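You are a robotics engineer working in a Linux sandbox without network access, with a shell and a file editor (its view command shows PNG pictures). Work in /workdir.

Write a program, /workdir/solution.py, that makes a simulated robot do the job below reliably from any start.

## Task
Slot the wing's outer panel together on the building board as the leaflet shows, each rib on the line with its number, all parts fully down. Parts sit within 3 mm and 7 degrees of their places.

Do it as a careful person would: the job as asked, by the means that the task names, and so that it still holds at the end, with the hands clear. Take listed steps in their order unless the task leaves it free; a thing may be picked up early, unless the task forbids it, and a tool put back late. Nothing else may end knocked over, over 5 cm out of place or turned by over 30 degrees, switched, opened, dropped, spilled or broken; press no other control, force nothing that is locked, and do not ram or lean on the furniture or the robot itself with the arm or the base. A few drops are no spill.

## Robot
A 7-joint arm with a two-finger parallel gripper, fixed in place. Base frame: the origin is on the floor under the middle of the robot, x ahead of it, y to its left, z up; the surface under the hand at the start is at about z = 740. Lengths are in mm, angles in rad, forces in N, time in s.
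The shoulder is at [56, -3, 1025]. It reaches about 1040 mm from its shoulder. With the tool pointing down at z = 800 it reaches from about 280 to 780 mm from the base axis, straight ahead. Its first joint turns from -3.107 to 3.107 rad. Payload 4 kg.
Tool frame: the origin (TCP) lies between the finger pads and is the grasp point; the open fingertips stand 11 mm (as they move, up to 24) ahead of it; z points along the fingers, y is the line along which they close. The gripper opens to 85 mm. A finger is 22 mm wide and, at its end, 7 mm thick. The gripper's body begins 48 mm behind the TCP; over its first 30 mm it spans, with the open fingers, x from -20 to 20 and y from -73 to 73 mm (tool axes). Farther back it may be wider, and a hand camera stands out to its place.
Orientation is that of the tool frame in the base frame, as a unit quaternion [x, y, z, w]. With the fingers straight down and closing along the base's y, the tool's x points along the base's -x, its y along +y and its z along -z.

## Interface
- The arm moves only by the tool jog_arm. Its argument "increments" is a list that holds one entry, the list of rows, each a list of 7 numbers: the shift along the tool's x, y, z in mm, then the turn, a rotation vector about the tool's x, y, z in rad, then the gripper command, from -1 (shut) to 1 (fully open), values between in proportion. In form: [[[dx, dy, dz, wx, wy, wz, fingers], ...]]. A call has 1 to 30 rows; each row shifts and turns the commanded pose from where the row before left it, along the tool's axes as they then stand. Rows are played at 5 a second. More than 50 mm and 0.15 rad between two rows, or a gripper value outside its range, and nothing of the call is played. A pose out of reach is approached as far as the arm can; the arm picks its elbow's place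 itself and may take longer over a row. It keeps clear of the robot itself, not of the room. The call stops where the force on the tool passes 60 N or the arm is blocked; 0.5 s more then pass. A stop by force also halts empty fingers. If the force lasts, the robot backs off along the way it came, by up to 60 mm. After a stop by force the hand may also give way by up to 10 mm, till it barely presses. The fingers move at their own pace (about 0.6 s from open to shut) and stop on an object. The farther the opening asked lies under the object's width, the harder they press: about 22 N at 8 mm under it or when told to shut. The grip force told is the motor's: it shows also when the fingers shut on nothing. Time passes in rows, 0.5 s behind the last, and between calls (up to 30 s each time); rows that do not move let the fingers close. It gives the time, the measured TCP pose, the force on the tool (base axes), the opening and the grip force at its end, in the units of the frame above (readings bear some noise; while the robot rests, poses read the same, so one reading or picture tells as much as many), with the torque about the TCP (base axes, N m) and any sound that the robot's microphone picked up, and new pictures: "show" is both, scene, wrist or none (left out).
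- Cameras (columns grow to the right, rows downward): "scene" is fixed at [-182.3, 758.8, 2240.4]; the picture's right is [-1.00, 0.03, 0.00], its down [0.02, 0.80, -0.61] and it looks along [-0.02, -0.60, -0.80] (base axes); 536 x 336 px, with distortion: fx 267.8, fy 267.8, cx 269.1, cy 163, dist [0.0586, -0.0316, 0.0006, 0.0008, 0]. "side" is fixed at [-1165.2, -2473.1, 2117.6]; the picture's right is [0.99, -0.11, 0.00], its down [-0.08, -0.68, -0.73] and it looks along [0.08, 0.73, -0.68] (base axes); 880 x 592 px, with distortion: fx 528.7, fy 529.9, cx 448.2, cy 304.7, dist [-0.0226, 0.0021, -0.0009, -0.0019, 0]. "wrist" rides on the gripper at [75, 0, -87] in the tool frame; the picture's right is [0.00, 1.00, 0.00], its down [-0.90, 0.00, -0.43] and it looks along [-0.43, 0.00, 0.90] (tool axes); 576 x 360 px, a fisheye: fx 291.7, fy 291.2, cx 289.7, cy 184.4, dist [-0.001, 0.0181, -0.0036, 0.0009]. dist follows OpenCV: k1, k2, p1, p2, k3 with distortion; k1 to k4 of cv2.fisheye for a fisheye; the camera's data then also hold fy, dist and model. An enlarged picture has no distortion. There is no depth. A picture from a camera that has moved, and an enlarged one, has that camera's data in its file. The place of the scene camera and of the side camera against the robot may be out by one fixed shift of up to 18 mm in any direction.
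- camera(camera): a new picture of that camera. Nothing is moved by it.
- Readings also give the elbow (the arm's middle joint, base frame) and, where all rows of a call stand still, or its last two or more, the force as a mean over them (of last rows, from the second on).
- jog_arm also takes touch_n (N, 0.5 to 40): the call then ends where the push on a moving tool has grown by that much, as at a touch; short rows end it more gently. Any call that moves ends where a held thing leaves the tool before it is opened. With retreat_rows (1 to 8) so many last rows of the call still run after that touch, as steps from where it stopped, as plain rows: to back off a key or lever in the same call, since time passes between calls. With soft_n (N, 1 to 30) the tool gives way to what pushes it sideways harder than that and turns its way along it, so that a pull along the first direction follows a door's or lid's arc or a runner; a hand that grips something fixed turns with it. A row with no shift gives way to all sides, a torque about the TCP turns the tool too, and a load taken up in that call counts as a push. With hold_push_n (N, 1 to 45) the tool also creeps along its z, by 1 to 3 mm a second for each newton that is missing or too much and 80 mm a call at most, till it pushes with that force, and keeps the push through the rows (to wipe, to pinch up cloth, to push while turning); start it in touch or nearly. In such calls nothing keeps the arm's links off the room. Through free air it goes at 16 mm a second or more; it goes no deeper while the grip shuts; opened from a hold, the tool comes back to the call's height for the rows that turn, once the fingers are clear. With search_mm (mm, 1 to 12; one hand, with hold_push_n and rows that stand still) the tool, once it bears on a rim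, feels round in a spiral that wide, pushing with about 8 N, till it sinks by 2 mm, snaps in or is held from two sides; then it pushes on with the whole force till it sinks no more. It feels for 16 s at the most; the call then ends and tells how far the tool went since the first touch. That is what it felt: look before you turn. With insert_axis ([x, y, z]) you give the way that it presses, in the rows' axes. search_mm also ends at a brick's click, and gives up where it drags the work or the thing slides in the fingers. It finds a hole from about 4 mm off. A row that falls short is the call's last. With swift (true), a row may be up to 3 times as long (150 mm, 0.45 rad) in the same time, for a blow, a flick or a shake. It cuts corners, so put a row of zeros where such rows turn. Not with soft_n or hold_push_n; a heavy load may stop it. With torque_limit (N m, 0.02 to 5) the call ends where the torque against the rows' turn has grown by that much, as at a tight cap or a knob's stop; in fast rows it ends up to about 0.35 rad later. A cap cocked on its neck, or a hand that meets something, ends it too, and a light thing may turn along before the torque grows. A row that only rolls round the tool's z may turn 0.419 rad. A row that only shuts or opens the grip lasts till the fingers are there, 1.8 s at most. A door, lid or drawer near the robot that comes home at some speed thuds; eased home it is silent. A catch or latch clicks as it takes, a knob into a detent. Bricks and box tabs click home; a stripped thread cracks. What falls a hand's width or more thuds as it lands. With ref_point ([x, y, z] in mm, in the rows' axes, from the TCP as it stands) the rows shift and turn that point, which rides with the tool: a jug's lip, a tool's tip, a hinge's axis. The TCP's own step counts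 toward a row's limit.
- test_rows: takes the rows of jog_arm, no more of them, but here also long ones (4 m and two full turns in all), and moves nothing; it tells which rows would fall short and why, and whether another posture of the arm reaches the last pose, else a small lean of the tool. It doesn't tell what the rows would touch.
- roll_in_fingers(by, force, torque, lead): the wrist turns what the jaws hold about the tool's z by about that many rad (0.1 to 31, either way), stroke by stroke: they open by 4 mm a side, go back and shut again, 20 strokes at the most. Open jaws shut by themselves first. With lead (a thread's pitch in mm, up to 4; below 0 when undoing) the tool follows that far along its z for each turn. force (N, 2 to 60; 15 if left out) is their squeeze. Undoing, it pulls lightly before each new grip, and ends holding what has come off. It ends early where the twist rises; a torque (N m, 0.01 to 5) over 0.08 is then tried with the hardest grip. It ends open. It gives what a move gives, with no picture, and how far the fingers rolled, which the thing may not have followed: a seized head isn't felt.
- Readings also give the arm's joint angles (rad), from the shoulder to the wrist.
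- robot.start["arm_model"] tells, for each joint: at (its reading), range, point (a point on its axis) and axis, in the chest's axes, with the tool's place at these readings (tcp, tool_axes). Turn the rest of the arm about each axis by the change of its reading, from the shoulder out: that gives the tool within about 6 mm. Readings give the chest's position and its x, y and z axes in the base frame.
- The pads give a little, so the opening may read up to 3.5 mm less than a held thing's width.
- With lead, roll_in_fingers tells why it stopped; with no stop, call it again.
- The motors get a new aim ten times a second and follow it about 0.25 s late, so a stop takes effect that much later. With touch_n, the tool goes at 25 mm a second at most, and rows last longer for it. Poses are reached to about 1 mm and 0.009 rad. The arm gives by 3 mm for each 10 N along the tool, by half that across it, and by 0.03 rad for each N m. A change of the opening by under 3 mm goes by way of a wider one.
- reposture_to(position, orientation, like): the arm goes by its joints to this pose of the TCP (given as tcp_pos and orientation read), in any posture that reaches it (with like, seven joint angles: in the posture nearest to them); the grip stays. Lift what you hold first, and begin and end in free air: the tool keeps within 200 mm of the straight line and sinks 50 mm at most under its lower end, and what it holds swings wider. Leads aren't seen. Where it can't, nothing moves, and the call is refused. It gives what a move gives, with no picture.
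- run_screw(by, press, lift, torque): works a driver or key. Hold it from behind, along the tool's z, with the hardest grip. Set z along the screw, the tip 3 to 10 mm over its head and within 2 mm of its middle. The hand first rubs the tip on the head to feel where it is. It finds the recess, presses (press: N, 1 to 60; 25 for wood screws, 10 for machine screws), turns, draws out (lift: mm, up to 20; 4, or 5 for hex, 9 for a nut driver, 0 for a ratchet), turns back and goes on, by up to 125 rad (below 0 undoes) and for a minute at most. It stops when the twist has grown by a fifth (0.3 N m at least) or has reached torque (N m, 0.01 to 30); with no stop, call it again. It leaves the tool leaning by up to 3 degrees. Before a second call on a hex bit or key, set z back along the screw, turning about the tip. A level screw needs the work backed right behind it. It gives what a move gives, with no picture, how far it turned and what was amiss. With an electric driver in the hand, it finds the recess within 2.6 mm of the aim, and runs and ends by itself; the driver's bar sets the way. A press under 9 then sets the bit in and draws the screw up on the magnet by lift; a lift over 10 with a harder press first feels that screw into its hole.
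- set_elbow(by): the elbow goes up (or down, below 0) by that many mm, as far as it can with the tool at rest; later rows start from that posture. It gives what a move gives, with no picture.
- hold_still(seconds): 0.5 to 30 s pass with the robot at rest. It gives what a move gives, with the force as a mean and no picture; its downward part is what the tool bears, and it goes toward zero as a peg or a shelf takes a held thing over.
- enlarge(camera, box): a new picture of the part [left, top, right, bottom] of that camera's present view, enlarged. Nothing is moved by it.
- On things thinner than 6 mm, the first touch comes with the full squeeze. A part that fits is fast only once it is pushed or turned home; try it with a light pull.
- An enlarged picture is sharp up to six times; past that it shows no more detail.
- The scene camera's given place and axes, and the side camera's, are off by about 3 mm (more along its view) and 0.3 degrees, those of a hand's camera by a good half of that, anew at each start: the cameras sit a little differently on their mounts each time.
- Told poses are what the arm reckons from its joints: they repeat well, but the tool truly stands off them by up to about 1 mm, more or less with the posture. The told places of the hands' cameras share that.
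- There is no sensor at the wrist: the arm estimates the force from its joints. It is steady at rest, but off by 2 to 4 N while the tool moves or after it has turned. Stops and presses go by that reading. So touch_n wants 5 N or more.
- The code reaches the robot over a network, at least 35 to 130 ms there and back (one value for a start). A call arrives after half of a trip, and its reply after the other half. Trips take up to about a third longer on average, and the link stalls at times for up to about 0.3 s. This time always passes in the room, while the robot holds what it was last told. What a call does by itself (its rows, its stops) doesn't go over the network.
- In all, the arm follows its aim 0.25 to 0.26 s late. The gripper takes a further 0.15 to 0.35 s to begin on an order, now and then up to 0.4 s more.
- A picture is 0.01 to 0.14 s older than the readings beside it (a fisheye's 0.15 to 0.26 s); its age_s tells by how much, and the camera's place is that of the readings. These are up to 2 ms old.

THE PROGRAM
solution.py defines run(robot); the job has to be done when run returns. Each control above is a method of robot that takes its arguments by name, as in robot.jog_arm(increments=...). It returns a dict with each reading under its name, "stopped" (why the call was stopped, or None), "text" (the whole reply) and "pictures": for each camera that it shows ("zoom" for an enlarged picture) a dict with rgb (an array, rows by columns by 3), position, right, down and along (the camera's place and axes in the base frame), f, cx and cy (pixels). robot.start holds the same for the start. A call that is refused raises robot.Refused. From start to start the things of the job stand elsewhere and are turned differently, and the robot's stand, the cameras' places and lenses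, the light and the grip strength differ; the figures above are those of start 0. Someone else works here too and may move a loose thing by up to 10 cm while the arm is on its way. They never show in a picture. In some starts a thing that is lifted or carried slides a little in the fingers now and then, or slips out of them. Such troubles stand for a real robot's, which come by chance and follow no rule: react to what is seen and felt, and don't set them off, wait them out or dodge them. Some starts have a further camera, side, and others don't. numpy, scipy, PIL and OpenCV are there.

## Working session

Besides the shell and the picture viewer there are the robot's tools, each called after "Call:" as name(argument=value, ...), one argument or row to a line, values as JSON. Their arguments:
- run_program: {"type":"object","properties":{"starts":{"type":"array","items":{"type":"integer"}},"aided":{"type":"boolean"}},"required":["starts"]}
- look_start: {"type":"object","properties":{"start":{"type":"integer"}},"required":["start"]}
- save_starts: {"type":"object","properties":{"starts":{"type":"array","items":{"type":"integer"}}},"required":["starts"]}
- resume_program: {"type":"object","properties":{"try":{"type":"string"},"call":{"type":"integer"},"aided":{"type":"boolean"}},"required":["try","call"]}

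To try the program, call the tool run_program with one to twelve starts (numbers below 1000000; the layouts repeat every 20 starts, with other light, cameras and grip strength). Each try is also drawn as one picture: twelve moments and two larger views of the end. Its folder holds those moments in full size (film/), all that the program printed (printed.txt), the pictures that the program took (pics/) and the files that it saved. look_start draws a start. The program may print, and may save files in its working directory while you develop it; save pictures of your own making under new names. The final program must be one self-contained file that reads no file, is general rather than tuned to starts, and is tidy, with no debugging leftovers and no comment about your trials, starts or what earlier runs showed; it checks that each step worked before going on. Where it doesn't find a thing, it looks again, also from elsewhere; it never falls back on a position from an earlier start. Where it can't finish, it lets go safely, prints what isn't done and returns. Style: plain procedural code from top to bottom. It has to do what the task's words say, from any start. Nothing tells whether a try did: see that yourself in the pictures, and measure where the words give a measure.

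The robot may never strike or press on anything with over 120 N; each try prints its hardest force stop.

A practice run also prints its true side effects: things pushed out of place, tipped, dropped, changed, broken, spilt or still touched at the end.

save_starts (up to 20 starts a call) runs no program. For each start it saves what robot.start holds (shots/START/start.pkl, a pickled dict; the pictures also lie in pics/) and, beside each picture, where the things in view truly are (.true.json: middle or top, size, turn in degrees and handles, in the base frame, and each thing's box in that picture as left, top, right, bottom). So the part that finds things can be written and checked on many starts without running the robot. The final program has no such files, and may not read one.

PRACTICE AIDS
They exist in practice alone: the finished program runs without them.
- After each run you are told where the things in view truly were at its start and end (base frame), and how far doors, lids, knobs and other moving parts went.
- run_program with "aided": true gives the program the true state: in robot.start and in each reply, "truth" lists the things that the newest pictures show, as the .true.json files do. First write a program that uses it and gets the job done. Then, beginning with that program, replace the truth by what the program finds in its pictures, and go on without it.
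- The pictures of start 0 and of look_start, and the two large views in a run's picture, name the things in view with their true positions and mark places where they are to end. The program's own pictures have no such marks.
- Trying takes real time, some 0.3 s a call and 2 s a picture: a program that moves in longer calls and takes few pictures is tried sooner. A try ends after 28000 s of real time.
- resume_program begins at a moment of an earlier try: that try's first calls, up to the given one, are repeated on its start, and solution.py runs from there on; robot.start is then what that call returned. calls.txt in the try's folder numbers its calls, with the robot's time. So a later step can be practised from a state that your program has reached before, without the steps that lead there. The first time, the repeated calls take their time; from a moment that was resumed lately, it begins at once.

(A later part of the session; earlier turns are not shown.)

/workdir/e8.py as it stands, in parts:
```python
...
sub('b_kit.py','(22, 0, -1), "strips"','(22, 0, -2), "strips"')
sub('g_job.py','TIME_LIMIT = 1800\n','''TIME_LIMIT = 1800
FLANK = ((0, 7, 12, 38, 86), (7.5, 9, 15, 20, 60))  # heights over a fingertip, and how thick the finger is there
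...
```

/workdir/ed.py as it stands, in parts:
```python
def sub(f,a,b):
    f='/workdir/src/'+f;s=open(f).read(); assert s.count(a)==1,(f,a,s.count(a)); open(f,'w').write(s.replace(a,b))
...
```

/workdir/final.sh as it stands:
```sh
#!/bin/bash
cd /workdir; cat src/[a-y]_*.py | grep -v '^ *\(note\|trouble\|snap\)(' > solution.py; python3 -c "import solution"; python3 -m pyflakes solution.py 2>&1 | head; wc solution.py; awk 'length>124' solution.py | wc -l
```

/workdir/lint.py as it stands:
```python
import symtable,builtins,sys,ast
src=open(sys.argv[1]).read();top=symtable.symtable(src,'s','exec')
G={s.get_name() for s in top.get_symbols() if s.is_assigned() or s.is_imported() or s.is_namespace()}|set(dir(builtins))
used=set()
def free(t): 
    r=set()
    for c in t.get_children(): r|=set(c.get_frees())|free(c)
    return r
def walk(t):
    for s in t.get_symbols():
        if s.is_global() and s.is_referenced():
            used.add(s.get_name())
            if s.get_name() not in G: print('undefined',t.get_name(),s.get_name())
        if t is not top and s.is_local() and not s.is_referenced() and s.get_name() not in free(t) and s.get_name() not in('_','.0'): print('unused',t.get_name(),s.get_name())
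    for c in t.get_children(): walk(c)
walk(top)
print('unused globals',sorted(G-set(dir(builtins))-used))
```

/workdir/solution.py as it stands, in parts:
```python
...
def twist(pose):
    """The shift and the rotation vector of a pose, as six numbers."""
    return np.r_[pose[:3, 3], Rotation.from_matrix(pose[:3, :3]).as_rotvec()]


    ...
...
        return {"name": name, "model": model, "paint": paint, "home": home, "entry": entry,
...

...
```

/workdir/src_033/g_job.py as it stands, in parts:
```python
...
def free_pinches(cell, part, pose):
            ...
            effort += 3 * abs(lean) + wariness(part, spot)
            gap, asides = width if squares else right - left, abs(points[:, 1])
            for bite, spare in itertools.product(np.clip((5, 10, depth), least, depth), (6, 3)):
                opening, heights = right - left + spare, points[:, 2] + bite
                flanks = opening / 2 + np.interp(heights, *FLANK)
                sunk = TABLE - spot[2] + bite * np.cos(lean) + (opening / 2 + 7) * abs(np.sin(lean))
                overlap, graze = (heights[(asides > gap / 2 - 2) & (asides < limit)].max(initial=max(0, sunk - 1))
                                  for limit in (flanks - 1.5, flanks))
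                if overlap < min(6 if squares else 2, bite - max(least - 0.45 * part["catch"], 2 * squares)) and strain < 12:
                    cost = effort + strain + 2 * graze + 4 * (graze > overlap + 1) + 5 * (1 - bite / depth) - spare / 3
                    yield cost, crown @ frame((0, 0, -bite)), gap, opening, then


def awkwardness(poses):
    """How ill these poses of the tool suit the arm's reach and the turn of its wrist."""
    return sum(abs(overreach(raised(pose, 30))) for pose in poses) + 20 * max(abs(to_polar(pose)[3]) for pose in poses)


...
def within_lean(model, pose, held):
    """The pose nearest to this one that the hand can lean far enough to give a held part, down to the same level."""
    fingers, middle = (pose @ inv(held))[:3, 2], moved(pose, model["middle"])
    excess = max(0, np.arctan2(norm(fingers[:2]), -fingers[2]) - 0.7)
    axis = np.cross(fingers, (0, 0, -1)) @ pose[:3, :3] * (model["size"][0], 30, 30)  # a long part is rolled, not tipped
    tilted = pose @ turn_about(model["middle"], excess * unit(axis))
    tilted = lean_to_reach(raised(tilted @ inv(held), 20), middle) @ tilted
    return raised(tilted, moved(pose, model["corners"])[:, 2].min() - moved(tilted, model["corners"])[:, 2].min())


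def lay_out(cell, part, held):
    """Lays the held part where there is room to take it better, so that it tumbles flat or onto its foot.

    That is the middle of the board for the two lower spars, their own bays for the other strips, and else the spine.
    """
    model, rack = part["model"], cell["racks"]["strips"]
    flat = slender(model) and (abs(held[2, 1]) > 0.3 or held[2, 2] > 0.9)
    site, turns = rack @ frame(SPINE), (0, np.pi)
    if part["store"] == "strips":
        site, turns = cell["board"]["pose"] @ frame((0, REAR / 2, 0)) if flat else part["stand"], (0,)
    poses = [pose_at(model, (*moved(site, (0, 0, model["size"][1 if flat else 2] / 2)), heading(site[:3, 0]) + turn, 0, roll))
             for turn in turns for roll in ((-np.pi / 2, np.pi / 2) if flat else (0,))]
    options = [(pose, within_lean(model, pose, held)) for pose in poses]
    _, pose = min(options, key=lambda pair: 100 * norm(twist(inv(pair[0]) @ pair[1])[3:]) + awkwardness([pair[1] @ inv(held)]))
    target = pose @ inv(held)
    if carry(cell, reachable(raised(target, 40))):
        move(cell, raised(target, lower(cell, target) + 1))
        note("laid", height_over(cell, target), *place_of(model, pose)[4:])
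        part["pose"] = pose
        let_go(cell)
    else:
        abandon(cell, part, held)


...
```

```bash
cd /workdir && ./final.sh && python3 lint.py solution.py | head -30; grep -n "note(\|tw(\|snap(\|trouble(\|open(\|pickle\|truth" solution.py; awk 'length>124{print FILENAME": "FNR": "length}' solution.py; sed -n 1,280p solution.py
```

```text
python3.13: No module named pyflakes
 1554 10554 78319 solution.py
3
unused slot middle
unused building_board apart
unused building_board height
unused building_board end
unused building_board stop
unused make_view red
unused best_fit thing
unused best_fit how
unused search others
unused go_high safe
unused shapes but
unused contents rack
unused calibrate least
unused mismatch error
unused find_ribs clues
unused find_ribs shifts
unused lookalikes part
unused likely_poses x
unused likely_poses y
unused likely_poses tilts
unused hunt views
unused hunt distance
unused hunt x
unused hunt y
unused hunt others
unused stations middle
unused lay_out site
unused way_out half
unused way_out walls
unused swing change
solution.py: 1149: 125
solution.py: 1288: 126
solution.py: 1291: 127
"""Dry fit of the wing's outer panel on its building board.

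Every part has a small solid model. Poses come from fitting the models' edges to pictures
of the hand camera; seating is felt from the arm's height and then checked by sight.
Lengths are in mm and poses are 4 x 4 matrices. In the board's frame, which the parts share,
x runs from the root to the tip, y from the main spar to the trailing edge, and z up.
"""
import contextlib
import itertools
import time

import cv2
import numpy as np
from numpy.linalg import inv, norm
from scipy.optimize import least_squares, linear_sum_assignment
from scipy.spatial.transform import Rotation


# ---------------------------------------------------------------- poses

def frame(shift=(0, 0, 0), turn=(0, 0, 0)):
    pose = np.eye(4)
    pose[:3, :3] = Rotation.from_rotvec(turn).as_matrix()
    pose[:3, 3] = shift
    return pose


def twist(pose):
    """The shift and the rotation vector of a pose, as six numbers."""
    return np.r_[pose[:3, 3], Rotation.from_matrix(pose[:3, :3]).as_rotvec()]


def moved(pose, points):
    return np.asarray(points) @ pose[:3, :3].T + pose[:3, 3]


def raised(pose, height):
    return frame((0, 0, height)) @ pose


def turn_about(point, turn):
    return frame(point, turn) @ frame(-np.asarray(point, float))


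def unit(vectors):
    return vectors / np.maximum(norm(vectors, axis=-1, keepdims=True), 1e-9)


def wrapped(angle):
    return (angle + np.pi) % (2 * np.pi) - np.pi


def heading(vector):
    return np.arctan2(vector[1], vector[0])


# ---------------------------------------------------------------- solid models

CELL = 0.2  # grid on which a plate's outline is drawn


def within(solid, flat):
    """Which points of a plate's plane lie inside its outline."""
    cells = np.rint((flat - solid["corner"]) / CELL).astype(int)
    rows, columns = solid["mask"].shape
    return solid["mask"][cells[..., 1].clip(0, rows - 1), cells[..., 0].clip(0, columns - 1)] > 0


def spread(start, end, spacing, least=2):
    count = max(least, int(norm(end - start) / spacing))
    return start + (end - start) * ((np.arange(count) + 1) / (count + 1))[:, None]


def plate(outline, axis, low, high, hole=None, pose=np.eye(4), spacing=4):
    """An outline in two axes, drawn out along the third from low to high.

    Its edge samples hold a point, a direction and the normals of the two faces that meet
    there; its skin samples hold a point and a normal.
    """
    loops = [np.array(loop, float) for loop in (outline, hole) if loop is not None]
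    corner = loops[0].min(0) - 1
    mask = np.zeros(np.rint((loops[0].max(0) + 1 - corner) / CELL).astype(int)[::-1], np.uint8)
    cv2.fillPoly(mask, [np.rint((loop - corner) / CELL).astype(np.int32) for loop in loops], 1)
    axes = pose @ np.eye(4)[:, [a for a in range(3) if a != axis] + [axis, 3]]
    solid = {"mask": mask, "corner": corner, "axes": axes,
             "box": np.array([[*loops[0].min(0), low], [*loops[0].max(0), high]])}
    out = np.array([0, 0, 1.0])
    edges, skin = [], []
    for loop, sense in zip(loops, (1, -1)):
        ring = np.c_[loop, np.zeros(len(loop))]
        ways = unit(np.roll(ring, -1, 0) - ring)
        normals = np.cross(ways, out) * sense * np.sign(cv2.contourArea(loop.astype(np.float32), True))
        for i, (start, end) in enumerate(zip(ring, np.roll(ring, -1, 0))):
            for point in spread(start, end, spacing, 1 + (norm(end - start) > 2.5)):
                edges.append((point + low * out, ways[i], normals[i], -out))
                edges.append((point + high * out, ways[i], normals[i], out))
                skin += [(p, normals[i]) for p in spread(point + low * out, point + high * out, spacing, 1)]
            edges += [(p, out, normals[i - 1], normals[i])
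                      for p in spread(start + low * out, start + high * out, spacing)]
    grid = np.array(list(itertools.product(*(spread(*solid["box"][:, [a]], spacing)[:, 0] for a in (0, 1)))))
    inner = np.all([within(solid, grid + step) for step in ((1, 0), (-1, 0), (0, 1), (0, -1))], 0)
    for flat in grid[inner]:
        skin += [(np.r_[flat, low], -out), (np.r_[flat, high], out)]
    solid["edges"] = carried_samples(axes, np.array(edges))
    solid["skin"] = carried_samples(axes, np.array(skin))
    solid["corners"] = moved(axes, [[*flat, level] for flat in loops[0] for level in (low, high)])
    return solid


def carried_samples(pose, samples):
    result = samples @ pose[:3, :3].T
    result[:, 0] += pose[:3, 3]
    return result


def body(*solids):
    model = {key: np.concatenate([solid[key] for solid in solids]) for key in ("edges", "skin", "corners")}
    model["solids"] = solids
    model["middle"] = (model["corners"].min(0) + model["corners"].max(0)) / 2
    model["size"] = np.ptp(model["corners"], axis=0)
    model["balance"] = model["skin"][:, 0, 0].mean()
    return model


def group(members):
    """One model made of several (model, pose) members."""
    return body(*({**solid, "axes": pose @ solid["axes"], "corners": moved(pose, solid["corners"]),
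                   "edges": carried_samples(pose, solid["edges"]), "skin": carried_samples(pose, solid["skin"])}
                  for model, pose in members for solid in model["solids"]))


def oblong(left, right, low, high):
    return [(left, low), (right, low), (right, high), (left, high)]


def slot(middle, width, mouth, floor, lead=1.5):
    """The corners of a slot with a bevelled mouth, from left to right."""
    throat = mouth + np.sign(floor - mouth) * 1.3 * lead
    side = [(width / 2 + lead, mouth), (width / 2, throat), (width / 2, floor)]
    return [(middle - u, v) for u, v in side] + [(middle + u, v) for u, v in side[::-1]]


def hidden(points, eye, obstacles):
    """Which points are screened from the eye by any of the (model, pose) obstacles."""
    result = np.zeros(len(points), bool)
    for model, pose in obstacles:
        for solid in model["solids"]:
            back = inv(pose @ solid["axes"])
            starts = moved(back, points)
            ways = moved(back, eye) - starts + 1e-9
            crossings = (solid["box"][:, None] - starts) / ways
            first, last = crossings.min(0).max(1).clip(0, 1), crossings.max(0).min(1).clip(0, 1)
            hit = np.flatnonzero((first < last) & ~result)
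            steps = first[hit, None] + (last - first)[hit, None] * np.linspace(0, 1, 16) ** 1.5
            result[hit] = within(solid, starts[hit, None, :2] + steps[..., None] * ways[hit, None, :2]).any(1)
    return result


# ---------------------------------------------------------------- the kit

TABLE = 740.0
RIB_LINES = -180 + 40.0 * np.arange(10)
REAR = 62.0
LEADING = frame((0, -42.12, 0), (0, 0, 0.0347))
TRAILING = frame((0, 118.53, 0), (0, 0, -0.0898))
# A rack's frame is at the height at which its parts stand. Its blocks are given by their sides and tops.
RACK_HEIGHTS = {"strips": 12, "ribs": 6, "brace": 4, "tray": 14, "servo": 0}
RACK_BLOCKS = {"strips": [(-114, 114, 42, 82, -7), (-126, -114, -6, 130, 5), (114, 126, -6, 130, 5)],
               "ribs": [(-30, 90, -134, 134, 0), (-28, -20, -134, 134, 8), (78, 86, -134, 134, 8)],
               "brace": [(-40, 40, -13, 13, 0), (-27, -19, -12, 12, 8), (19, 27, -12, 12, 8)],
               "tray": [(-40, 40, -17, 17, -10), (-19, -15, -13, 13, 0), (15, 19, -13, 13, 0)]}
SPINE = (0, 65, -7)  # a clear, flat place on the strips' rack
LEAFLET = 235  # from this far behind the main spar on, the leaflet hides the table
# A paint is a hue and its spread in degrees, and the saturation at which it fully counts.
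WOOD, BROWN, RED = (37, 10, 0.22), (19, 10, 0.28), (2, 11, 0.5)
GREEN, ORANGE, BLUE = (130, 25, 0.17), (23, 11, 0.6), (226, 16, 0.34)


def spar(height):
    slots = [corner for x in RIB_LINES for corner in slot(x, 3.8, height, height / 2)]
    return body(plate([(-196, 0), (-196, height), *slots, (196, height), (196, 0)], 1, -2, 2))


def strip(section, length):
    return body(plate(section, 0, -length / 2, length / 2))


def rib(number):
    nose, tail = -44.09 + 1.39 * number, 126.2 - 3.6 * number
    top = [(nose, 13), (0.68 * nose, 22), (0.32 * nose, 27.3), (-3.9, 28.4), (-3.4, 27.7), (-3.4, 23),
           (3.4, 23), (3.4, 27.7), (4.4, 29), *(slot(14, 3.8, 29, 19, 1) if number <= 3 else []), (20, 29)]
    top += [(21.6, 27.5), (21.6, 20.5), (50.4, 20.5), (50.4, 24)] if number in (6, 7) else [(40, 26)]
    top += [(58.2, 22.4), (59.1, 21.2), (59.1, 16.5), (64.9, 16.5), (64.9, 20.9), (tail, 9.5)]
    bottom = [(nose, 0), *slot(0, 4.8, 0, 9), *slot(REAR, 4.8, 0, 6), (tail, 0)]
    hole = [(36 + 13.6 * np.cos(a), 11 + 5.5 * np.sin(a)) for a in np.arange(12) * np.pi / 6]
    return body(plate(top + bottom[::-1], 1, -1.5, 1.5, hole))


def brace():
    slots = [corner for x in (-40, 0, 40) for corner in slot(x, 3.8, 0, 6)]
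    return body(plate([(-52, 16), (-52, 0), *slots, (52, 0), (52, 16)], 1, -1.5, 1.5))


def tray():
    half = np.array([(18.1, -19), (18.1, -14), (26, -14), (26, 14), (18.1, 14), (18.1, 19)])
    return body(plate([*half, *-half], 2, 0, 3, oblong(-11.8, 11.8, -6.3, 6.3)))


def servo():
    ring = np.array([(np.cos(a), np.sin(a)) for a in np.arange(12) * np.pi / 6])
    return body(plate(oblong(-11.5, 11.5, -6, 6), 2, 1, 26), plate(oblong(-16, 16, -6, 6), 2, 16, 18),
                plate(5.6 * ring + (5.5, 0), 2, 26, 28.5), plate(2.35 * ring + (5.5, 0), 2, 28.5, 31))


def building_board():
    """The board's red blocks, with its printed lines as ink samples and the slab that bears them."""
    blocks = []
    for line, apart, height, end, stop in ((frame(), 5.78, 8, 200.1, 28), (frame((0, REAR, 0)), 5.78, 5, 200.1, 21),
                                           (LEADING, 8.91, 4, 200.7, 7), (TRAILING, 14.9, 3, 201.4, 7)):
        places = [((x / line[0, 0], side * apart, 0), 0, height) for x in (-80, 120) for side in (-1, 1)]
        places += [((side * end, 0, 0), np.pi / 2, stop) for side in (-1, 1)]
        for place, yaw, tall in places:
            pose = line @ frame(place, (0, 0, yaw))
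            blocks += [plate(oblong(-6, 6, -3.5, 3.5), 2, 0, tall, pose=pose),
                       plate(oblong(-4, 4, -1.5, 1.5), 2, tall + 3.8, tall + 4, pose=pose)]
    lines = [((0.993 * x + side, -28, 0), (0.993 * x + side, 88, 0)) for x in RIB_LINES for side in (-1.87, 1.87)]
    lines += [((-192, y, 0), (192, y, 0)) for y in (-1.43, 2.52, 59.72, 63.91)]
    ink = [(point, unit(end - start), (0, 0, 1), (0, 0, 0)) for start, end in np.array(lines)
           for point in spread(start, end, 4)]
    return {**body(*blocks), "ink": np.array(ink), "slab": body(plate(oblong(-218, 218, -64, 152), 2, -15, 0))}


def rack_shape(rack):
    return body(*(plate(oblong(*sides), 2, -RACK_HEIGHTS[rack], top) for *sides, top in RACK_BLOCKS[rack]))


def hand_shape(gap):
    """The gripper in the tool's frame, a little oversize, as far as it blocks the camera's view."""
    inner, tip = gap / 2 - 0.3, finger_reach(gap) + 0.5
    finger = np.array([(inner, tip), (inner + 8, tip), (inner + 16, tip - 10), (inner + 16, tip - 40), (inner, tip - 40)])
    links = np.array([(inner + 1, tip - 42), (inner + 24, tip - 38), (70, -62), (70, -90), (4, -90), (4, -60)])
    return body(*(plate(outline * (side, 1), 0, -half, half, spacing=200)
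                  for outline, half in ((finger, 12.5), (links, 20)) for side in (-1, 1)),
                plate(oblong(-45, 45, -90, -50), 0, -22, 22, spacing=200))


def finger_reach(gap):
    """How far the fingertips stand ahead of the TCP at this opening."""
    return np.interp(gap, (0, 13, 28, 43, 64, 85), (24.3, 24.7, 24.1, 22.5, 18.3, 11.3))


def kit():
    """The parts of each of the leaflet's steps.

    A part's x runs along it and the fingers close along its y. home is its pose on the board, and
    entry the height over that from which it can meet something. grip is its thickness, and the
    x and z on it that the fingertips go to; catch is how far they must at least get past its widest
    points. store names the rack that it comes in, and bay its place there; stand will be its pose there.
    rack tells where it is now: in its store, on the "board", or, while it is loose, None.
    snags are the places where the fingers have failed to take it.
    """
    def part(name, model, paint, home, entry, grip, store, bay=0, catch=1.5):
        return {"name": name, "model": model, "paint": paint, "home": home, "entry": entry,
                "grip": grip, "catch": catch, "store": store, "rack": store, "bay": bay, "pose": None, "snags": []}

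    nose = [(-4, 0), (5, 0), (5, 13), (0.7, 12), (-3, 9), (-5, 5)]
    wedge = [(-11, 0), (11, 0), (11, 3.3), (-11, 9.5)]
    top, cap = strip(oblong(-3, 3, 0, 6), 392), strip(oblong(-2.5, 2.5, 0, 4.5), 392)
    return [[part("main spar", spar(18), WOOD, frame(), 35, (4, 0, 3), "strips", 0),
             part("rear spar", spar(12), WOOD, frame((0, REAR, 0)), 28, (4, 0, 2.5), "strips", 69)],
            [part("leading edge", strip(nose, 391), WOOD, LEADING, 14, (10, 0, 1), "strips", 45),
             part("trailing edge", strip(wedge, 391), WOOD, TRAILING, 14, (22, 0, -2), "strips", 97, 4.3)],
            [part(f"rib {k + 1}", rib(k + 1), WOOD, frame((x, -0.4, 0), (0, 0, np.pi / 2)), 21, (3, 25, 8), "ribs")
             for k, x in enumerate(RIB_LINES)],
            [part("brace", brace(), GREEN, frame((-140, 13.8, 13)), 19, (3, -20, 7), "brace")],
            [part("servo tray", tray(), ORANGE, frame((40, 35.6, 20.5)), 10, (38, 0, -4), "tray")],
            [part("servo", servo(), BLUE, frame((40, 35.8, 7.5)), 18, (12, 0, 17.5), "servo")],
            [part("top spar", top, BLUE, frame((0, 0, 23)), 12, (6, 0, -2), "strips", 124),
             part("thin spar cap", cap, BROWN, frame((0, REAR - 0.2, 16.5)), 12, (5, 0, -2), "strips", 22)]]
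```

```bash
cd /workdir && cat > e2.py <<'E'
from ed import *
sub('g_job.py','''                if overlap < min(6 if squares else 2, bite - max(least - 0.45 * part["catch"], 2 * squares)) and strain < 12:
''','''                leeway = min(6 if squares else 2, bite - max(least - 0.45 * part["catch"], 2 * squares))
                if overlap < leeway and strain < 12:
''')
sub('g_job.py','''(model["size"][0], 30, 30)  # a long part is rolled, not tipped''','''(model["size"][0], 30, 30)  # long parts only roll''')
sub('g_job.py','''    _, pose = min(options, key=lambda pair: 100 * norm(twist(inv(pair[0]) @ pair[1])[3:]) + awkwardness([pair[1] @ inv(held)]))
''','''    costs = [100 * norm(twist(inv(wanted) @ pose)[3:]) + awkwardness([pose @ inv(held)]) for wanted, pose in options]
    _, pose = options[np.argmin(costs)]
''')
E
python3 e2.py && ./build.sh && (OMP_NUM_THREADS=1 timeout 50 python3 fake.py "033_start201:60:rib 5" 2>&1 | tail -8 | cut -c1-160); ./final.sh 2>&1 | tail -2; cp solution.py final_034.py; tail -22 solution.py
```

```text
033_start201:60:rib 5: grasp [ 0. 0. -0.] lay_out [105. -1.59 6.67 -1.58] 19.34 | laid -2.5 -0.0 1.57 | grasp [-0. -0. 0.] stand_up [30. -1.5 14.5 -1.57] 35.0 |
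 1556 10559 78368 solution.py
1
        if agreement < 0.45 or not lies_at(part["model"], pose, part["pose"], 4):
            part["rack"] = None


def run(robot):
    steps = kit()
    cell = {"robot": robot, "gap": 85, "load": 0, "lens error": np.eye(4), "parts": sum(steps, []), "racks": {},
            "board": {"model": building_board(), "paint": RED, "home": np.eye(4), "rack": "board", "pose": None}}
    take_reading(cell, robot.start)
    reset_aim(cell)
    tidy_posture(cell)
    for step in steps if take_stock(cell) else []:
        for _ in range(3):  # a part that has fallen among others may come free once they are gone
            for part in unfitted(step):
                install(cell, part)
        if unfitted(step):
            break
    if not unfitted(cell["parts"]):
        review(cell)
    go_high(cell, reachable(raised(cell["aim"], 60)))
    left = [part["name"] for part in unfitted(cell["parts"])]
    print("Not fitted: " + ", ".join(left) if left else "All parts are in place.")
```

```bash
cd /workdir && cmp solution.py final_034.py && echo same && grep -c "_MODE" solution.py
```

```text
same
0
```

Call:
run_program(
  starts=[212,213,214,215,216,217,218,219,220,221,222,223],
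)

```text
start 212: the program ran to its end; ended at 745 s after 454 calls; force stops 0; side effects: none; picture: runs/034_start212/film.png
truly, at the start (base frame, mm): main spar middle [288.0, 293.0, 761.0], turned -92.0 degrees; thin spar cap middle [310.0, 292.0, 754.0], turned -92.0 degrees; leading edge middle [333.0, 291.0, 758.0], turned -92.0 degrees; rear spar middle [357.0, 290.0, 758.0], turned -92.0 degrees; trailing edge middle [385.0, 289.0, 757.0], turned -92.0 degrees; top spar middle [412.0, 288.0, 755.0], turned -92.0 degrees; wing rib middle [494.0, 11.0, 761.0], turned -66.0 degrees; wing rib middle [501.0, -16.0, 761.0], turned -66.0 degrees; wing rib middle [519.0, -39.0, 761.0], turned -66.0 degrees; wing rib middle [525.0, -66.0, 761.0], turned -66.0 degrees; wing rib middle [532.0, -94.0, 761.0], turned -66.0 degrees; wing rib middle [551.0, -116.0, 761.0], turned -66.0 degrees; wing rib middle [558.0, -144.0, 761.0], turned -66.0 degrees; wing rib middle [574.0, -167.0, 761.0], turned -66.0 degrees; wing rib middle [578.0, -196.0, 761.0], turned -66.0 degrees; wing rib middle [594.0, -220.0, 761.0], turned -66.0 degrees
truly, at the end (base frame, mm): main spar middle [509.0, 275.0, 764.0], turned -90.0 degrees; thin spar cap middle [570.0, 274.0, 774.0], turned -90.0 degrees; leading edge middle [466.0, 275.0, 761.0], turned -88.0 degrees; rear spar middle [571.0, 275.0, 761.0], turned -90.0 degrees; trailing edge middle [627.0, 274.0, 760.0], turned -95.0 degrees; top spar middle [508.0, 274.0, 781.0], turned -90.0 degrees; wing rib middle [545.0, 335.0, 769.0], turned -90.0 degrees; wing rib middle [541.0, 175.0, 769.0], turned -90.0 degrees; wing rib middle [549.0, 455.0, 769.0], turned -90.0 degrees; wing rib middle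 [543.0, 255.0, 769.0], turned -90.0 degrees; wing rib middle [539.0, 95.0, 769.0], turned -90.0 degrees; wing rib middle [546.0, 375.0, 769.0], turned -90.0 degrees; wing rib middle [542.0, 215.0, 769.0], turned -90.0 degrees; wing rib middle [548.0, 415.0, 769.0], turned -90.0 degrees; wing rib middle [540.0, 135.0, 769.0], turned -90.0 degrees; wing rib middle [544.0, 295.0, 769.0], turned -90.0 degrees
All parts are in place.

start 213: the program ran to its end; ended at 740 s after 435 calls; force stops 0; side effects: none; picture: runs/034_start213/film.png
truly, at the start (base frame, mm): main spar middle [59.0, 422.0, 761.0], turned -45.0 degrees; thin spar cap middle [75.0, 438.0, 754.0], turned -45.0 degrees; leading edge middle [91.0, 454.0, 758.0], turned -45.0 degrees; rear spar middle [109.0, 471.0, 758.0], turned -45.0 degrees; trailing edge middle [128.0, 490.0, 757.0], turned -45.0 degrees; top spar middle [148.0, 509.0, 755.0], turned -45.0 degrees; wing rib middle [375.0, 435.0, 761.0], turned -40.0 degrees; wing rib middle [394.0, 413.0, 761.0], turned -40.0 degrees; wing rib middle [420.0, 402.0, 761.0], turned -40.0 degrees; wing rib middle [438.0, 379.0, 761.0], turned -40.0 degrees; wing rib middle [457.0, 358.0, 761.0], turned -40.0 degrees; wing rib middle [484.0, 346.0, 761.0], turned -40.0 degrees; wing rib middle [502.0, 325.0, 761.0], turned -40.0 degrees; wing rib middle [528.0, 311.0, 761.0], turned -40.0 degrees; wing rib middle [544.0, 288.0, 761.0], turned -40.0 degrees; wing rib middle [569.0, 273.0, 761.0], turned -40.0 degrees
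truly, at the end (base frame, mm): main spar middle [202.0, 589.0, 764.0], turned -45.0 degrees; thin spar cap middle [245.0, 634.0, 774.0], turned -45.0 degrees; leading edge middle [171.0, 560.0, 761.0], turned -43.0 degrees; rear spar middle [246.0, 632.0, 761.0], turned -45.0 degrees; trailing edge middle [285.0, 674.0, 760.0], turned -50.0 degrees; top spar middle [201.0, 590.0, 781.0], turned -45.0 degrees; wing rib middle [186.0, 657.0, 769.0], turned -45.0 degrees; wing rib middle [296.0, 541.0, 769.0], turned -45.0 degrees; wing rib middle [103.0, 744.0, 769.0], turned -45.0 degrees; wing rib middle [241.0, 599.0, 769.0], turned -45.0 degrees; wing rib middle [351.0, 483.0, 769.0], turned -45.0 degrees; wing rib middle [158.0, 686.0, 769.0], turned -45.0 degrees; wing rib middle [268.0, 570.0, 770.0], turned -46.0 degrees; wing rib middle [130.0, 715.0, 769.0], turned -45.0 degrees; wing rib middle [323.0, 512.0, 769.0], turned -45.0 degrees; wing rib middle [213.0, 628.0, 769.0], turned -45.0 degrees
All parts are in place.

start 214: the program ran to its end; ended at 670 s after 417 calls; force stops 0; side effects: none; picture: runs/034_start214/film.png
truly, at the start (base frame, mm): main spar middle [265.0, 361.0, 761.0], turned -46.0 degrees; thin spar cap middle [281.0, 377.0, 754.0], turned -46.0 degrees; leading edge middle [298.0, 393.0, 758.0], turned -46.0 degrees; rear spar middle [315.0, 409.0, 758.0], turned -46.0 degrees; trailing edge middle [335.0, 429.0, 757.0], turned -46.0 degrees; top spar middle [355.0, 447.0, 755.0], turned -46.0 degrees; wing rib middle [597.0, 381.0, 761.0], turned -38.0 degrees; wing rib middle [617.0, 361.0, 761.0], turned -38.0 degrees; wing rib middle [644.0, 349.0, 761.0], turned -38.0 degrees; wing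 rib middle [662.0, 328.0, 761.0], turned -38.0 degrees; wing rib middle [682.0, 307.0, 761.0], turned -38.0 degrees; wing rib middle [709.0, 296.0, 761.0], turned -38.0 degrees; wing rib middle [728.0, 275.0, 761.0], turned -38.0 degrees; wing rib middle [753.0, 263.0, 761.0], turned -38.0 degrees; wing rib middle [771.0, 239.0, 761.0], turned -38.0 degrees; wing rib middle [796.0, 226.0, 761.0], turned -38.0 degrees
truly, at the end (base frame, mm): main spar middle [378.0, 554.0, 764.0], turned -45.0 degrees; thin spar cap middle [422.0, 597.0, 774.0], turned -45.0 degrees; leading edge middle [348.0, 524.0, 761.0], turned -43.0 degrees; rear spar middle [422.0, 598.0, 761.0], turned -45.0 degrees; trailing edge middle [463.0, 637.0, 760.0], turned -50.0 degrees; top spar middle [378.0, 553.0, 781.0], turned -45.0 degrees; wing rib middle [362.0, 622.0, 769.0], turned -45.0 degrees; wing rib middle [472.0, 506.0, 769.0], turned -45.0 degrees; wing rib middle [279.0, 710.0, 769.0], turned -45.0 degrees; wing rib middle [416.0, 564.0, 769.0], turned -45.0 degrees; wing rib middle [526.0, 447.0, 769.0], turned -45.0 degrees; wing rib middle [334.0, 651.0, 769.0], turned -45.0 degrees; wing rib middle [444.0, 535.0, 769.0], turned -45.0 degrees; wing rib middle [307.0, 681.0, 769.0], turned -45.0 degrees; wing rib middle [499.0, 476.0, 769.0], turned -45.0 degrees; wing rib middle [389.0, 593.0, 769.0], turned -45.0 degrees
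All parts are in place.

start 215: the program ran to its end; ended at 704 s after 422 calls; force stops 0; side effects: none; picture: runs/034_start215/film.png
truly, at the start (base frame, mm): main spar middle [193.0, 433.0, 761.0], turned -43.0 degrees; thin spar cap middle [209.0, 449.0, 754.0], turned -43.0 degrees; leading edge middle [224.0, 466.0, 758.0], turned -43.0 degrees; rear spar middle [241.0, 483.0, 758.0], turned -43.0 degrees; trailing edge middle [260.0, 503.0, 757.0], turned -43.0 degrees; top spar middle [279.0, 523.0, 755.0], turned -43.0 degrees; wing rib middle [562.0, 407.0, 761.0], turned -41.0 degrees; wing rib middle [580.0, 386.0, 761.0], turned -41.0 degrees; wing rib middle [607.0, 373.0, 761.0], turned -41.0 degrees; wing rib middle [624.0, 351.0, 761.0], turned -41.0 degrees; wing rib middle [642.0, 329.0, 761.0], turned -41.0 degrees; wing rib middle [669.0, 316.0, 761.0], turned -41.0 degrees; wing rib middle [687.0, 295.0, 761.0], turned -41.0 degrees; wing rib middle [712.0, 281.0, 761.0], turned -41.0 degrees; wing rib middle [728.0, 256.0, 761.0], turned -41.0 degrees; wing rib middle [752.0, 241.0, 761.0], turned -41.0 degrees
truly, at the end (base frame, mm): main spar middle [343.0, 589.0, 764.0], turned -45.0 degrees; thin spar cap middle [387.0, 633.0, 774.0], turned -45.0 degrees; leading edge middle [313.0, 559.0, 761.0], turned -43.0 degrees; rear spar middle [387.0, 633.0, 761.0], turned -45.0 degrees; trailing edge middle [428.0, 672.0, 760.0], turned -50.0 degrees; top spar middle [343.0, 589.0, 781.0], turned -45.0 degrees; wing rib middle [327.0, 657.0, 769.0], turned -45.0 degrees; wing rib middle [437.0, 542.0, 769.0], turned -45.0 degrees; wing rib middle [244.0, 744.0, 769.0], turned -45.0 degrees; wing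 rib middle [382.0, 600.0, 769.0], turned -45.0 degrees; wing rib middle [492.0, 483.0, 769.0], turned -45.0 degrees; wing rib middle [299.0, 686.0, 769.0], turned -45.0 degrees; wing rib middle [409.0, 570.0, 769.0], turned -45.0 degrees; wing rib middle [271.0, 715.0, 769.0], turned -45.0 degrees; wing rib middle [465.0, 512.0, 769.0], turned -45.0 degrees; wing rib middle [354.0, 628.0, 769.0], turned -45.0 degrees
All parts are in place.

start 216: the program ran to its end; ended at 730 s after 452 calls; force stops 0; side effects: none; picture: runs/034_start216/film.png
truly, at the start (base frame, mm): main spar middle [127.0, 427.0, 761.0], turned -47.0 degrees; thin spar cap middle [143.0, 442.0, 754.0], turned -47.0 degrees; leading edge middle [160.0, 458.0, 758.0], turned -47.0 degrees; rear spar middle [178.0, 474.0, 758.0], turned -47.0 degrees; trailing edge middle [198.0, 493.0, 757.0], turned -47.0 degrees; top spar middle [218.0, 512.0, 755.0], turned -47.0 degrees; wing rib middle [501.0, 357.0, 761.0], turned -31.0 degrees; wing rib middle [523.0, 339.0, 761.0], turned -31.0 degrees; wing rib middle [551.0, 331.0, 761.0], turned -31.0 degrees; wing rib middle [572.0, 312.0, 761.0], turned -31.0 degrees; wing rib middle [593.0, 294.0, 761.0], turned -31.0 degrees; wing rib middle [621.0, 286.0, 761.0], turned -31.0 degrees; wing rib middle [643.0, 268.0, 761.0], turned -31.0 degrees; wing rib middle [670.0, 258.0, 761.0], turned -31.0 degrees; wing rib middle [690.0, 237.0, 761.0], turned -31.0 degrees; wing rib middle [716.0, 226.0, 761.0], turned -31.0 degrees
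truly, at the end (base frame, mm): main spar middle [308.0, 554.0, 764.0], turned -45.0 degrees; thin spar cap middle [352.0, 598.0, 774.0], turned -45.0 degrees; leading edge middle [278.0, 524.0, 761.0], turned -43.0 degrees; rear spar middle [352.0, 598.0, 761.0], turned -45.0 degrees; trailing edge middle [391.0, 638.0, 760.0], turned -50.0 degrees; top spar middle [308.0, 554.0, 781.0], turned -45.0 degrees; wing rib middle [292.0, 622.0, 769.0], turned -45.0 degrees; wing rib middle [402.0, 506.0, 769.0], turned -45.0 degrees; wing rib middle [209.0, 710.0, 769.0], turned -45.0 degrees; wing rib middle [346.0, 565.0, 769.0], turned -45.0 degrees; wing rib middle [457.0, 448.0, 769.0], turned -45.0 degrees; wing rib middle [264.0, 652.0, 769.0], turned -45.0 degrees; wing rib middle [374.0, 535.0, 769.0], turned -45.0 degrees; wing rib middle [237.0, 681.0, 769.0], turned -45.0 degrees; wing rib middle [429.0, 477.0, 769.0], turned -45.0 degrees; wing rib middle [319.0, 593.0, 769.0], turned -45.0 degrees
All parts are in place.

start 217: the program ran to its end; ended at 691 s after 432 calls; force stops 0; side effects: none; picture: runs/034_start217/film.png
truly, at the start (base frame, mm): main spar middle [234.0, 317.0, 761.0], turned -48.0 degrees; thin spar cap middle [250.0, 332.0, 754.0], turned -48.0 degrees; leading edge middle [267.0, 348.0, 758.0], turned -48.0 degrees; rear spar middle [285.0, 364.0, 758.0], turned -48.0 degrees; trailing edge middle [306.0, 382.0, 757.0], turned -48.0 degrees; top spar middle [326.0, 401.0, 755.0], turned -48.0 degrees; wing rib middle [587.0, 326.0, 761.0], turned -46.0 degrees; wing rib middle [604.0, 302.0, 761.0], turned -46.0 degrees; wing rib middle [629.0, 288.0, 761.0], turned -46.0 degrees; wing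 rib middle [644.0, 263.0, 761.0], turned -46.0 degrees; wing rib middle [660.0, 240.0, 761.0], turned -46.0 degrees; wing rib middle [685.0, 225.0, 761.0], turned -46.0 degrees; wing rib middle [701.0, 202.0, 761.0], turned -46.0 degrees; wing rib middle [725.0, 186.0, 761.0], turned -46.0 degrees; wing rib middle [739.0, 160.0, 761.0], turned -46.0 degrees; wing rib middle [761.0, 143.0, 761.0], turned -46.0 degrees
truly, at the end (base frame, mm): main spar middle [379.0, 482.0, 764.0], turned -45.0 degrees; thin spar cap middle [422.0, 527.0, 774.0], turned -45.0 degrees; leading edge middle [348.0, 453.0, 761.0], turned -43.0 degrees; rear spar middle [422.0, 526.0, 761.0], turned -45.0 degrees; trailing edge middle [462.0, 567.0, 760.0], turned -50.0 degrees; top spar middle [378.0, 483.0, 781.0], turned -45.0 degrees; wing rib middle [362.0, 551.0, 769.0], turned -45.0 degrees; wing rib middle [472.0, 434.0, 769.0], turned -45.0 degrees; wing rib middle [279.0, 638.0, 769.0], turned -45.0 degrees; wing rib middle [417.0, 493.0, 769.0], turned -45.0 degrees; wing rib middle [527.0, 377.0, 769.0], turned -45.0 degrees; wing rib middle [334.0, 580.0, 769.0], turned -45.0 degrees; wing rib middle [445.0, 464.0, 769.0], turned -45.0 degrees; wing rib middle [307.0, 609.0, 769.0], turned -45.0 degrees; wing rib middle [500.0, 406.0, 770.0], turned -45.0 degrees; wing rib middle [390.0, 522.0, 769.0], turned -45.0 degrees
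All parts are in place.

start 218: the program ran to its end; ended at 934 s after 562 calls; force stops 0; side effects: none; picture: runs/034_start218/film.png
truly, at the start (base frame, mm): main spar middle [194.0, 301.0, 761.0], turned -45.0 degrees; thin spar cap middle [210.0, 316.0, 754.0], turned -45.0 degrees; leading edge middle [226.0, 332.0, 758.0], turned -45.0 degrees; rear spar middle [243.0, 349.0, 758.0], turned -45.0 degrees; trailing edge middle [263.0, 369.0, 757.0], turned -45.0 degrees; top spar middle [282.0, 388.0, 755.0], turned -45.0 degrees; wing rib middle [554.0, 244.0, 761.0], turned -40.0 degrees; wing rib middle [573.0, 223.0, 761.0], turned -40.0 degrees; wing rib middle [599.0, 211.0, 761.0], turned -40.0 degrees; wing rib middle [617.0, 189.0, 761.0], turned -40.0 degrees; wing rib middle [636.0, 167.0, 761.0], turned -40.0 degrees; wing rib middle [662.0, 155.0, 761.0], turned -40.0 degrees; wing rib middle [681.0, 134.0, 761.0], turned -40.0 degrees; wing rib middle [706.0, 120.0, 761.0], turned -40.0 degrees; wing rib middle [722.0, 96.0, 761.0], turned -40.0 degrees; wing rib middle [747.0, 82.0, 761.0], turned -40.0 degrees
truly, at the end (base frame, mm): main spar middle [343.0, 447.0, 764.0], turned -45.0 degrees; thin spar cap middle [387.0, 492.0, 774.0], turned -45.0 degrees; leading edge middle [312.0, 418.0, 761.0], turned -43.0 degrees; rear spar middle [387.0, 491.0, 761.0], turned -45.0 degrees; trailing edge middle [427.0, 532.0, 760.0], turned -50.0 degrees; top spar middle [343.0, 448.0, 781.0], turned -45.0 degrees; wing rib middle [327.0, 516.0, 769.0], turned -45.0 degrees; wing rib middle [437.0, 400.0, 769.0], turned -45.0 degrees; wing rib middle [244.0, 603.0, 769.0], turned -45.0 degrees; wing rib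 middle [382.0, 458.0, 769.0], turned -45.0 degrees; wing rib middle [492.0, 341.0, 769.0], turned -45.0 degrees; wing rib middle [299.0, 545.0, 769.0], turned -45.0 degrees; wing rib middle [409.0, 429.0, 769.0], turned -45.0 degrees; wing rib middle [272.0, 574.0, 769.0], turned -45.0 degrees; wing rib middle [464.0, 370.0, 769.0], turned -45.0 degrees; wing rib middle [354.0, 487.0, 769.0], turned -45.0 degrees
All parts are in place.

start 219: the program ran to its end; ended at 58 s after 27 calls; force stops 0; side effects: none; picture: runs/034_start219/film.png
truly, at the start (base frame, mm): main spar middle [292.0, 253.0, 761.0], turned -91.0 degrees; thin spar cap middle [314.0, 253.0, 754.0], turned -91.0 degrees; leading edge middle [337.0, 252.0, 758.0], turned -91.0 degrees; rear spar middle [361.0, 252.0, 758.0], turned -91.0 degrees; trailing edge middle [389.0, 251.0, 757.0], turned -91.0 degrees; top spar middle [416.0, 251.0, 755.0], turned -91.0 degrees; wing rib middle [544.0, -71.0, 761.0], turned -90.0 degrees; wing rib middle [539.0, -99.0, 761.0], turned -90.0 degrees; wing rib middle [547.0, -127.0, 761.0], turned -90.0 degrees; wing rib middle [541.0, -155.0, 761.0], turned -90.0 degrees; wing rib middle [536.0, -183.0, 761.0], turned -90.0 degrees; wing rib middle [544.0, -211.0, 761.0], turned -90.0 degrees; wing rib middle [539.0, -239.0, 761.0], turned -90.0 degrees; wing rib middle [545.0, -267.0, 761.0], turned -90.0 degrees; wing rib middle [537.0, -295.0, 761.0], turned -90.0 degrees; wing rib middle [541.0, -323.0, 761.0], turned -90.0 degrees
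truly, at the end (base frame, mm): main spar middle [292.0, 253.0, 761.0], turned -91.0 degrees; thin spar cap middle [314.0, 253.0, 754.0], turned -91.0 degrees; leading edge middle [337.0, 252.0, 758.0], turned -91.0 degrees; rear spar middle [361.0, 252.0, 758.0], turned -91.0 degrees; trailing edge middle [389.0, 251.0, 757.0], turned -91.0 degrees; top spar middle [416.0, 251.0, 755.0], turned -91.0 degrees; wing rib middle [544.0, -71.0, 761.0], turned -90.0 degrees; wing rib middle [539.0, -99.0, 761.0], turned -90.0 degrees; wing rib middle [547.0, -127.0, 761.0], turned -90.0 degrees; wing rib middle [541.0, -155.0, 761.0], turned -90.0 degrees; wing rib middle [536.0, -183.0, 761.0], turned -90.0 degrees; wing rib middle [544.0, -211.0, 761.0], turned -90.0 degrees; wing rib middle [539.0, -239.0, 761.0], turned -90.0 degrees; wing rib middle [545.0, -267.0, 761.0], turned -90.0 degrees; wing rib middle [537.0, -295.0, 761.0], turned -90.0 degrees; wing rib middle [541.0, -323.0, 761.0], turned -90.0 degrees
Not fitted: main spar, rear spar, leading edge, trailing edge, rib 1, rib 2, rib 3, rib 4, rib 5, rib 6, rib 7, rib 8, rib 9, rib 10, brace, servo tray, servo, top spar, thin spar cap

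start 220: the program ran to its end; ended at 669 s after 419 calls; force stops 0; side effects: none; picture: runs/034_start220/film.png
truly, at the start (base frame, mm): main spar middle [301.0, 111.0, 761.0], turned -90.0 degrees; thin spar cap middle [323.0, 111.0, 754.0], turned -90.0 degrees; leading edge middle [346.0, 111.0, 758.0], turned -90.0 degrees; rear spar middle [370.0, 111.0, 758.0], turned -90.0 degrees; trailing edge middle [398.0, 112.0, 757.0], turned -90.0 degrees; top spar middle [425.0, 112.0, 755.0], turned -90.0 degrees; wing rib middle [535.0, -215.0, 761.0], turned -79.0 degrees; wing rib middle [536.0, -244.0, 761.0], turned -79.0 degrees; wing rib middle [549.0, -270.0, 761.0], turned -79.0 degrees; wing rib middle [549.0, -298.0, 761.0], turned -79.0 degrees; wing rib middle [550.0, -326.0, 761.0], turned -79.0 degrees; wing rib middle [563.0, -352.0, 761.0], turned -79.0 degrees; wing rib middle [564.0, -381.0, 761.0], turned -79.0 degrees; wing rib middle [574.0, -407.0, 761.0], turned -79.0 degrees; wing rib middle [572.0, -436.0, 761.0], turned -79.0 degrees; wing rib middle [582.0, -463.0, 761.0], turned -79.0 degrees
truly, at the end (base frame, mm): main spar middle [509.0, 74.0, 764.0], turned -90.0 degrees; thin spar cap middle [571.0, 74.0, 774.0], turned -90.0 degrees; leading edge middle [467.0, 74.0, 761.0], turned -88.0 degrees; rear spar middle [571.0, 74.0, 761.0], turned -90.0 degrees; trailing edge middle [628.0, 75.0, 760.0], turned -95.0 degrees; top spar middle [510.0, 74.0, 781.0], turned -90.0 degrees; wing rib middle [546.0, 134.0, 769.0], turned -90.0 degrees; wing rib middle [542.0, -26.0, 769.0], turned -90.0 degrees; wing rib middle [549.0, 254.0, 769.0], turned -90.0 degrees; wing rib middle [544.0, 54.0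, 769.0], turned -90.0 degrees; wing rib middle [540.0, -106.0, 769.0], turned -90.0 degrees; wing rib middle [547.0, 174.0, 769.0], turned -90.0 degrees; wing rib middle [543.0, 14.0, 769.0], turned -90.0 degrees; wing rib middle [548.0, 214.0, 769.0], turned -90.0 degrees; wing rib middle [541.0, -66.0, 769.0], turned -90.0 degrees; wing rib middle [545.0, 94.0, 769.0], turned -90.0 degrees
All parts are in place.

start 221: the program ran to its end; ended at 732 s after 453 calls; force stops 0; side effects: none; picture: runs/034_start221/film.png
truly, at the start (base frame, mm): main spar middle [232.0, 386.0, 761.0], turned -43.0 degrees; thin spar cap middle [247.0, 402.0, 754.0], turned -43.0 degrees; leading edge middle [263.0, 419.0, 758.0], turned -43.0 degrees; rear spar middle [279.0, 436.0, 758.0], turned -43.0 degrees; trailing edge middle [298.0, 457.0, 757.0], turned -43.0 degrees; top spar middle [317.0, 476.0, 755.0], turned -43.0 degrees; wing rib middle [622.0, 384.0, 761.0], turned -53.0 degrees; wing rib middle [636.0, 359.0, 761.0], turned -53.0 degrees; wing rib middle [659.0, 342.0, 761.0], turned -53.0 degrees; wing rib middle [672.0, 316.0, 761.0], turned -53.0 degrees; wing rib middle [685.0, 291.0, 761.0], turned -53.0 degrees; wing rib middle [708.0, 274.0, 761.0], turned -53.0 degrees; wing rib middle [722.0, 249.0, 761.0], turned -53.0 degrees; wing rib middle [743.0, 230.0, 761.0], turned -53.0 degrees; wing rib middle [754.0, 203.0, 761.0], turned -53.0 degrees; wing rib middle [774.0, 183.0, 761.0], turned -53.0 degrees
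truly, at the end (base frame, mm): main spar middle [378.0, 554.0, 764.0], turned -45.0 degrees; thin spar cap middle [423.0, 598.0, 774.0], turned -45.0 degrees; leading edge middle [349.0, 523.0, 761.0], turned -43.0 degrees; rear spar middle [422.0, 598.0, 761.0], turned -45.0 degrees; trailing edge middle [462.0, 637.0, 760.0], turned -50.0 degrees; top spar middle [379.0, 555.0, 781.0], turned -45.0 degrees; wing rib middle [362.0, 623.0, 769.0], turned -45.0 degrees; wing rib middle [472.0, 506.0, 769.0], turned -45.0 degrees; wing rib middle [279.0, 710.0, 769.0], turned -45.0 degrees; wing rib middle [417.0, 565.0, 769.0], turned -45.0 degrees; wing rib middle [527.0, 448.0, 769.0], turned -45.0 degrees; wing rib middle [334.0, 652.0, 769.0], turned -45.0 degrees; wing rib middle [445.0, 536.0, 769.0], turned -45.0 degrees; wing rib middle [307.0, 681.0, 769.0], turned -45.0 degrees; wing rib middle [500.0, 477.0, 769.0], turned -45.0 degrees; wing rib middle [389.0, 594.0, 769.0], turned -45.0 degrees
All parts are in place.

start 222: the program ran to its end; ended at 707 s after 457 calls; force stops 0; side effects: none; picture: runs/034_start222/film.png
truly, at the start (base frame, mm): main spar middle [289.0, 195.0, 761.0], turned -91.0 degrees; thin spar cap middle [311.0, 195.0, 754.0], turned -91.0 degrees; leading edge middle [334.0, 195.0, 758.0], turned -91.0 degrees; rear spar middle [358.0, 194.0, 758.0], turned -91.0 degrees; trailing edge middle [386.0, 193.0, 757.0], turned -91.0 degrees; top spar middle [413.0, 193.0, 755.0], turned -91.0 degrees; wing rib middle [507.0, -104.0, 761.0], turned -80.0 degrees; wing rib middle [507.0, -133.0, 761.0], turned -80.0 degrees; wing rib middle [520.0, -159.0, 761.0], turned -80.0 degrees; wing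 rib middle [519.0, -187.0, 761.0], turned -80.0 degrees; wing rib middle [519.0, -216.0, 761.0], turned -80.0 degrees; wing rib middle [531.0, -242.0, 761.0], turned -80.0 degrees; wing rib middle [532.0, -270.0, 761.0], turned -80.0 degrees; wing rib middle [542.0, -297.0, 761.0], turned -80.0 degrees; wing rib middle [539.0, -326.0, 761.0], turned -80.0 degrees; wing rib middle [548.0, -353.0, 761.0], turned -80.0 degrees
truly, at the end (base frame, mm): main spar middle [509.0, 175.0, 764.0], turned -90.0 degrees; thin spar cap middle [571.0, 174.0, 774.0], turned -90.0 degrees; leading edge middle [466.0, 174.0, 761.0], turned -88.0 degrees; rear spar middle [571.0, 175.0, 761.0], turned -90.0 degrees; trailing edge middle [627.0, 174.0, 760.0], turned -95.0 degrees; top spar middle [508.0, 174.0, 781.0], turned -90.0 degrees; wing rib middle [545.0, 235.0, 769.0], turned -90.0 degrees; wing rib middle [541.0, 75.0, 769.0], turned -90.0 degrees; wing rib middle [548.0, 355.0, 769.0], turned -90.0 degrees; wing rib middle [543.0, 155.0, 769.0], turned -90.0 degrees; wing rib middle [539.0, -5.0, 769.0], turned -90.0 degrees; wing rib middle [546.0, 275.0, 769.0], turned -90.0 degrees; wing rib middle [542.0, 115.0, 769.0], turned -90.0 degrees; wing rib middle [547.0, 315.0, 769.0], turned -90.0 degrees; wing rib middle [540.0, 35.0, 769.0], turned -90.0 degrees; wing rib middle [544.0, 195.0, 769.0], turned -90.0 degrees
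All parts are in place.

start 223: the program ran to its end; ended at 702 s after 427 calls; force stops 0; side effects: none; picture: runs/034_start223/film.png
truly, at the start (base frame, mm): main spar middle [43.0, 438.0, 761.0], turned -43.0 degrees; thin spar cap middle [58.0, 454.0, 754.0], turned -43.0 degrees; leading edge middle [74.0, 471.0, 758.0], turned -43.0 degrees; rear spar middle [90.0, 489.0, 758.0], turned -43.0 degrees; trailing edge middle [109.0, 509.0, 757.0], turned -43.0 degrees; top spar middle [127.0, 529.0, 755.0], turned -43.0 degrees; wing rib middle [405.0, 455.0, 761.0], turned -55.0 degrees; wing rib middle [418.0, 429.0, 761.0], turned -55.0 degrees; wing rib middle [440.0, 411.0, 761.0], turned -55.0 degrees; wing rib middle [452.0, 385.0, 761.0], turned -55.0 degrees; wing rib middle [464.0, 359.0, 761.0], turned -55.0 degrees; wing rib middle [486.0, 341.0, 761.0], turned -55.0 degrees; wing rib middle [499.0, 315.0, 761.0], turned -55.0 degrees; wing rib middle [520.0, 296.0, 761.0], turned -55.0 degrees; wing rib middle [529.0, 268.0, 761.0], turned -55.0 degrees; wing rib middle [549.0, 248.0, 761.0], turned -55.0 degrees
truly, at the end (base frame, mm): main spar middle [202.0, 589.0, 764.0], turned -45.0 degrees; thin spar cap middle [246.0, 633.0, 774.0], turned -45.0 degrees; leading edge middle [172.0, 559.0, 761.0], turned -43.0 degrees; rear spar middle [246.0, 633.0, 761.0], turned -45.0 degrees; trailing edge middle [285.0, 674.0, 760.0], turned -50.0 degrees; top spar middle [202.0, 590.0, 781.0], turned -45.0 degrees; wing rib middle [185.0, 657.0, 769.0], turned -45.0 degrees; wing rib middle [296.0, 541.0, 769.0], turned -45.0 degrees; wing rib middle [103.0, 745.0, 769.0], turned -45.0 degrees; wing rib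 middle [240.0, 599.0, 769.0], turned -45.0 degrees; wing rib middle [350.0, 483.0, 769.0], turned -45.0 degrees; wing rib middle [158.0, 686.0, 769.0], turned -45.0 degrees; wing rib middle [268.0, 570.0, 769.0], turned -45.0 degrees; wing rib middle [130.0, 715.0, 769.0], turned -45.0 degrees; wing rib middle [323.0, 512.0, 769.0], turned -45.0 degrees; wing rib middle [213.0, 628.0, 769.0], turned -45.0 degrees
All parts are in place.
```

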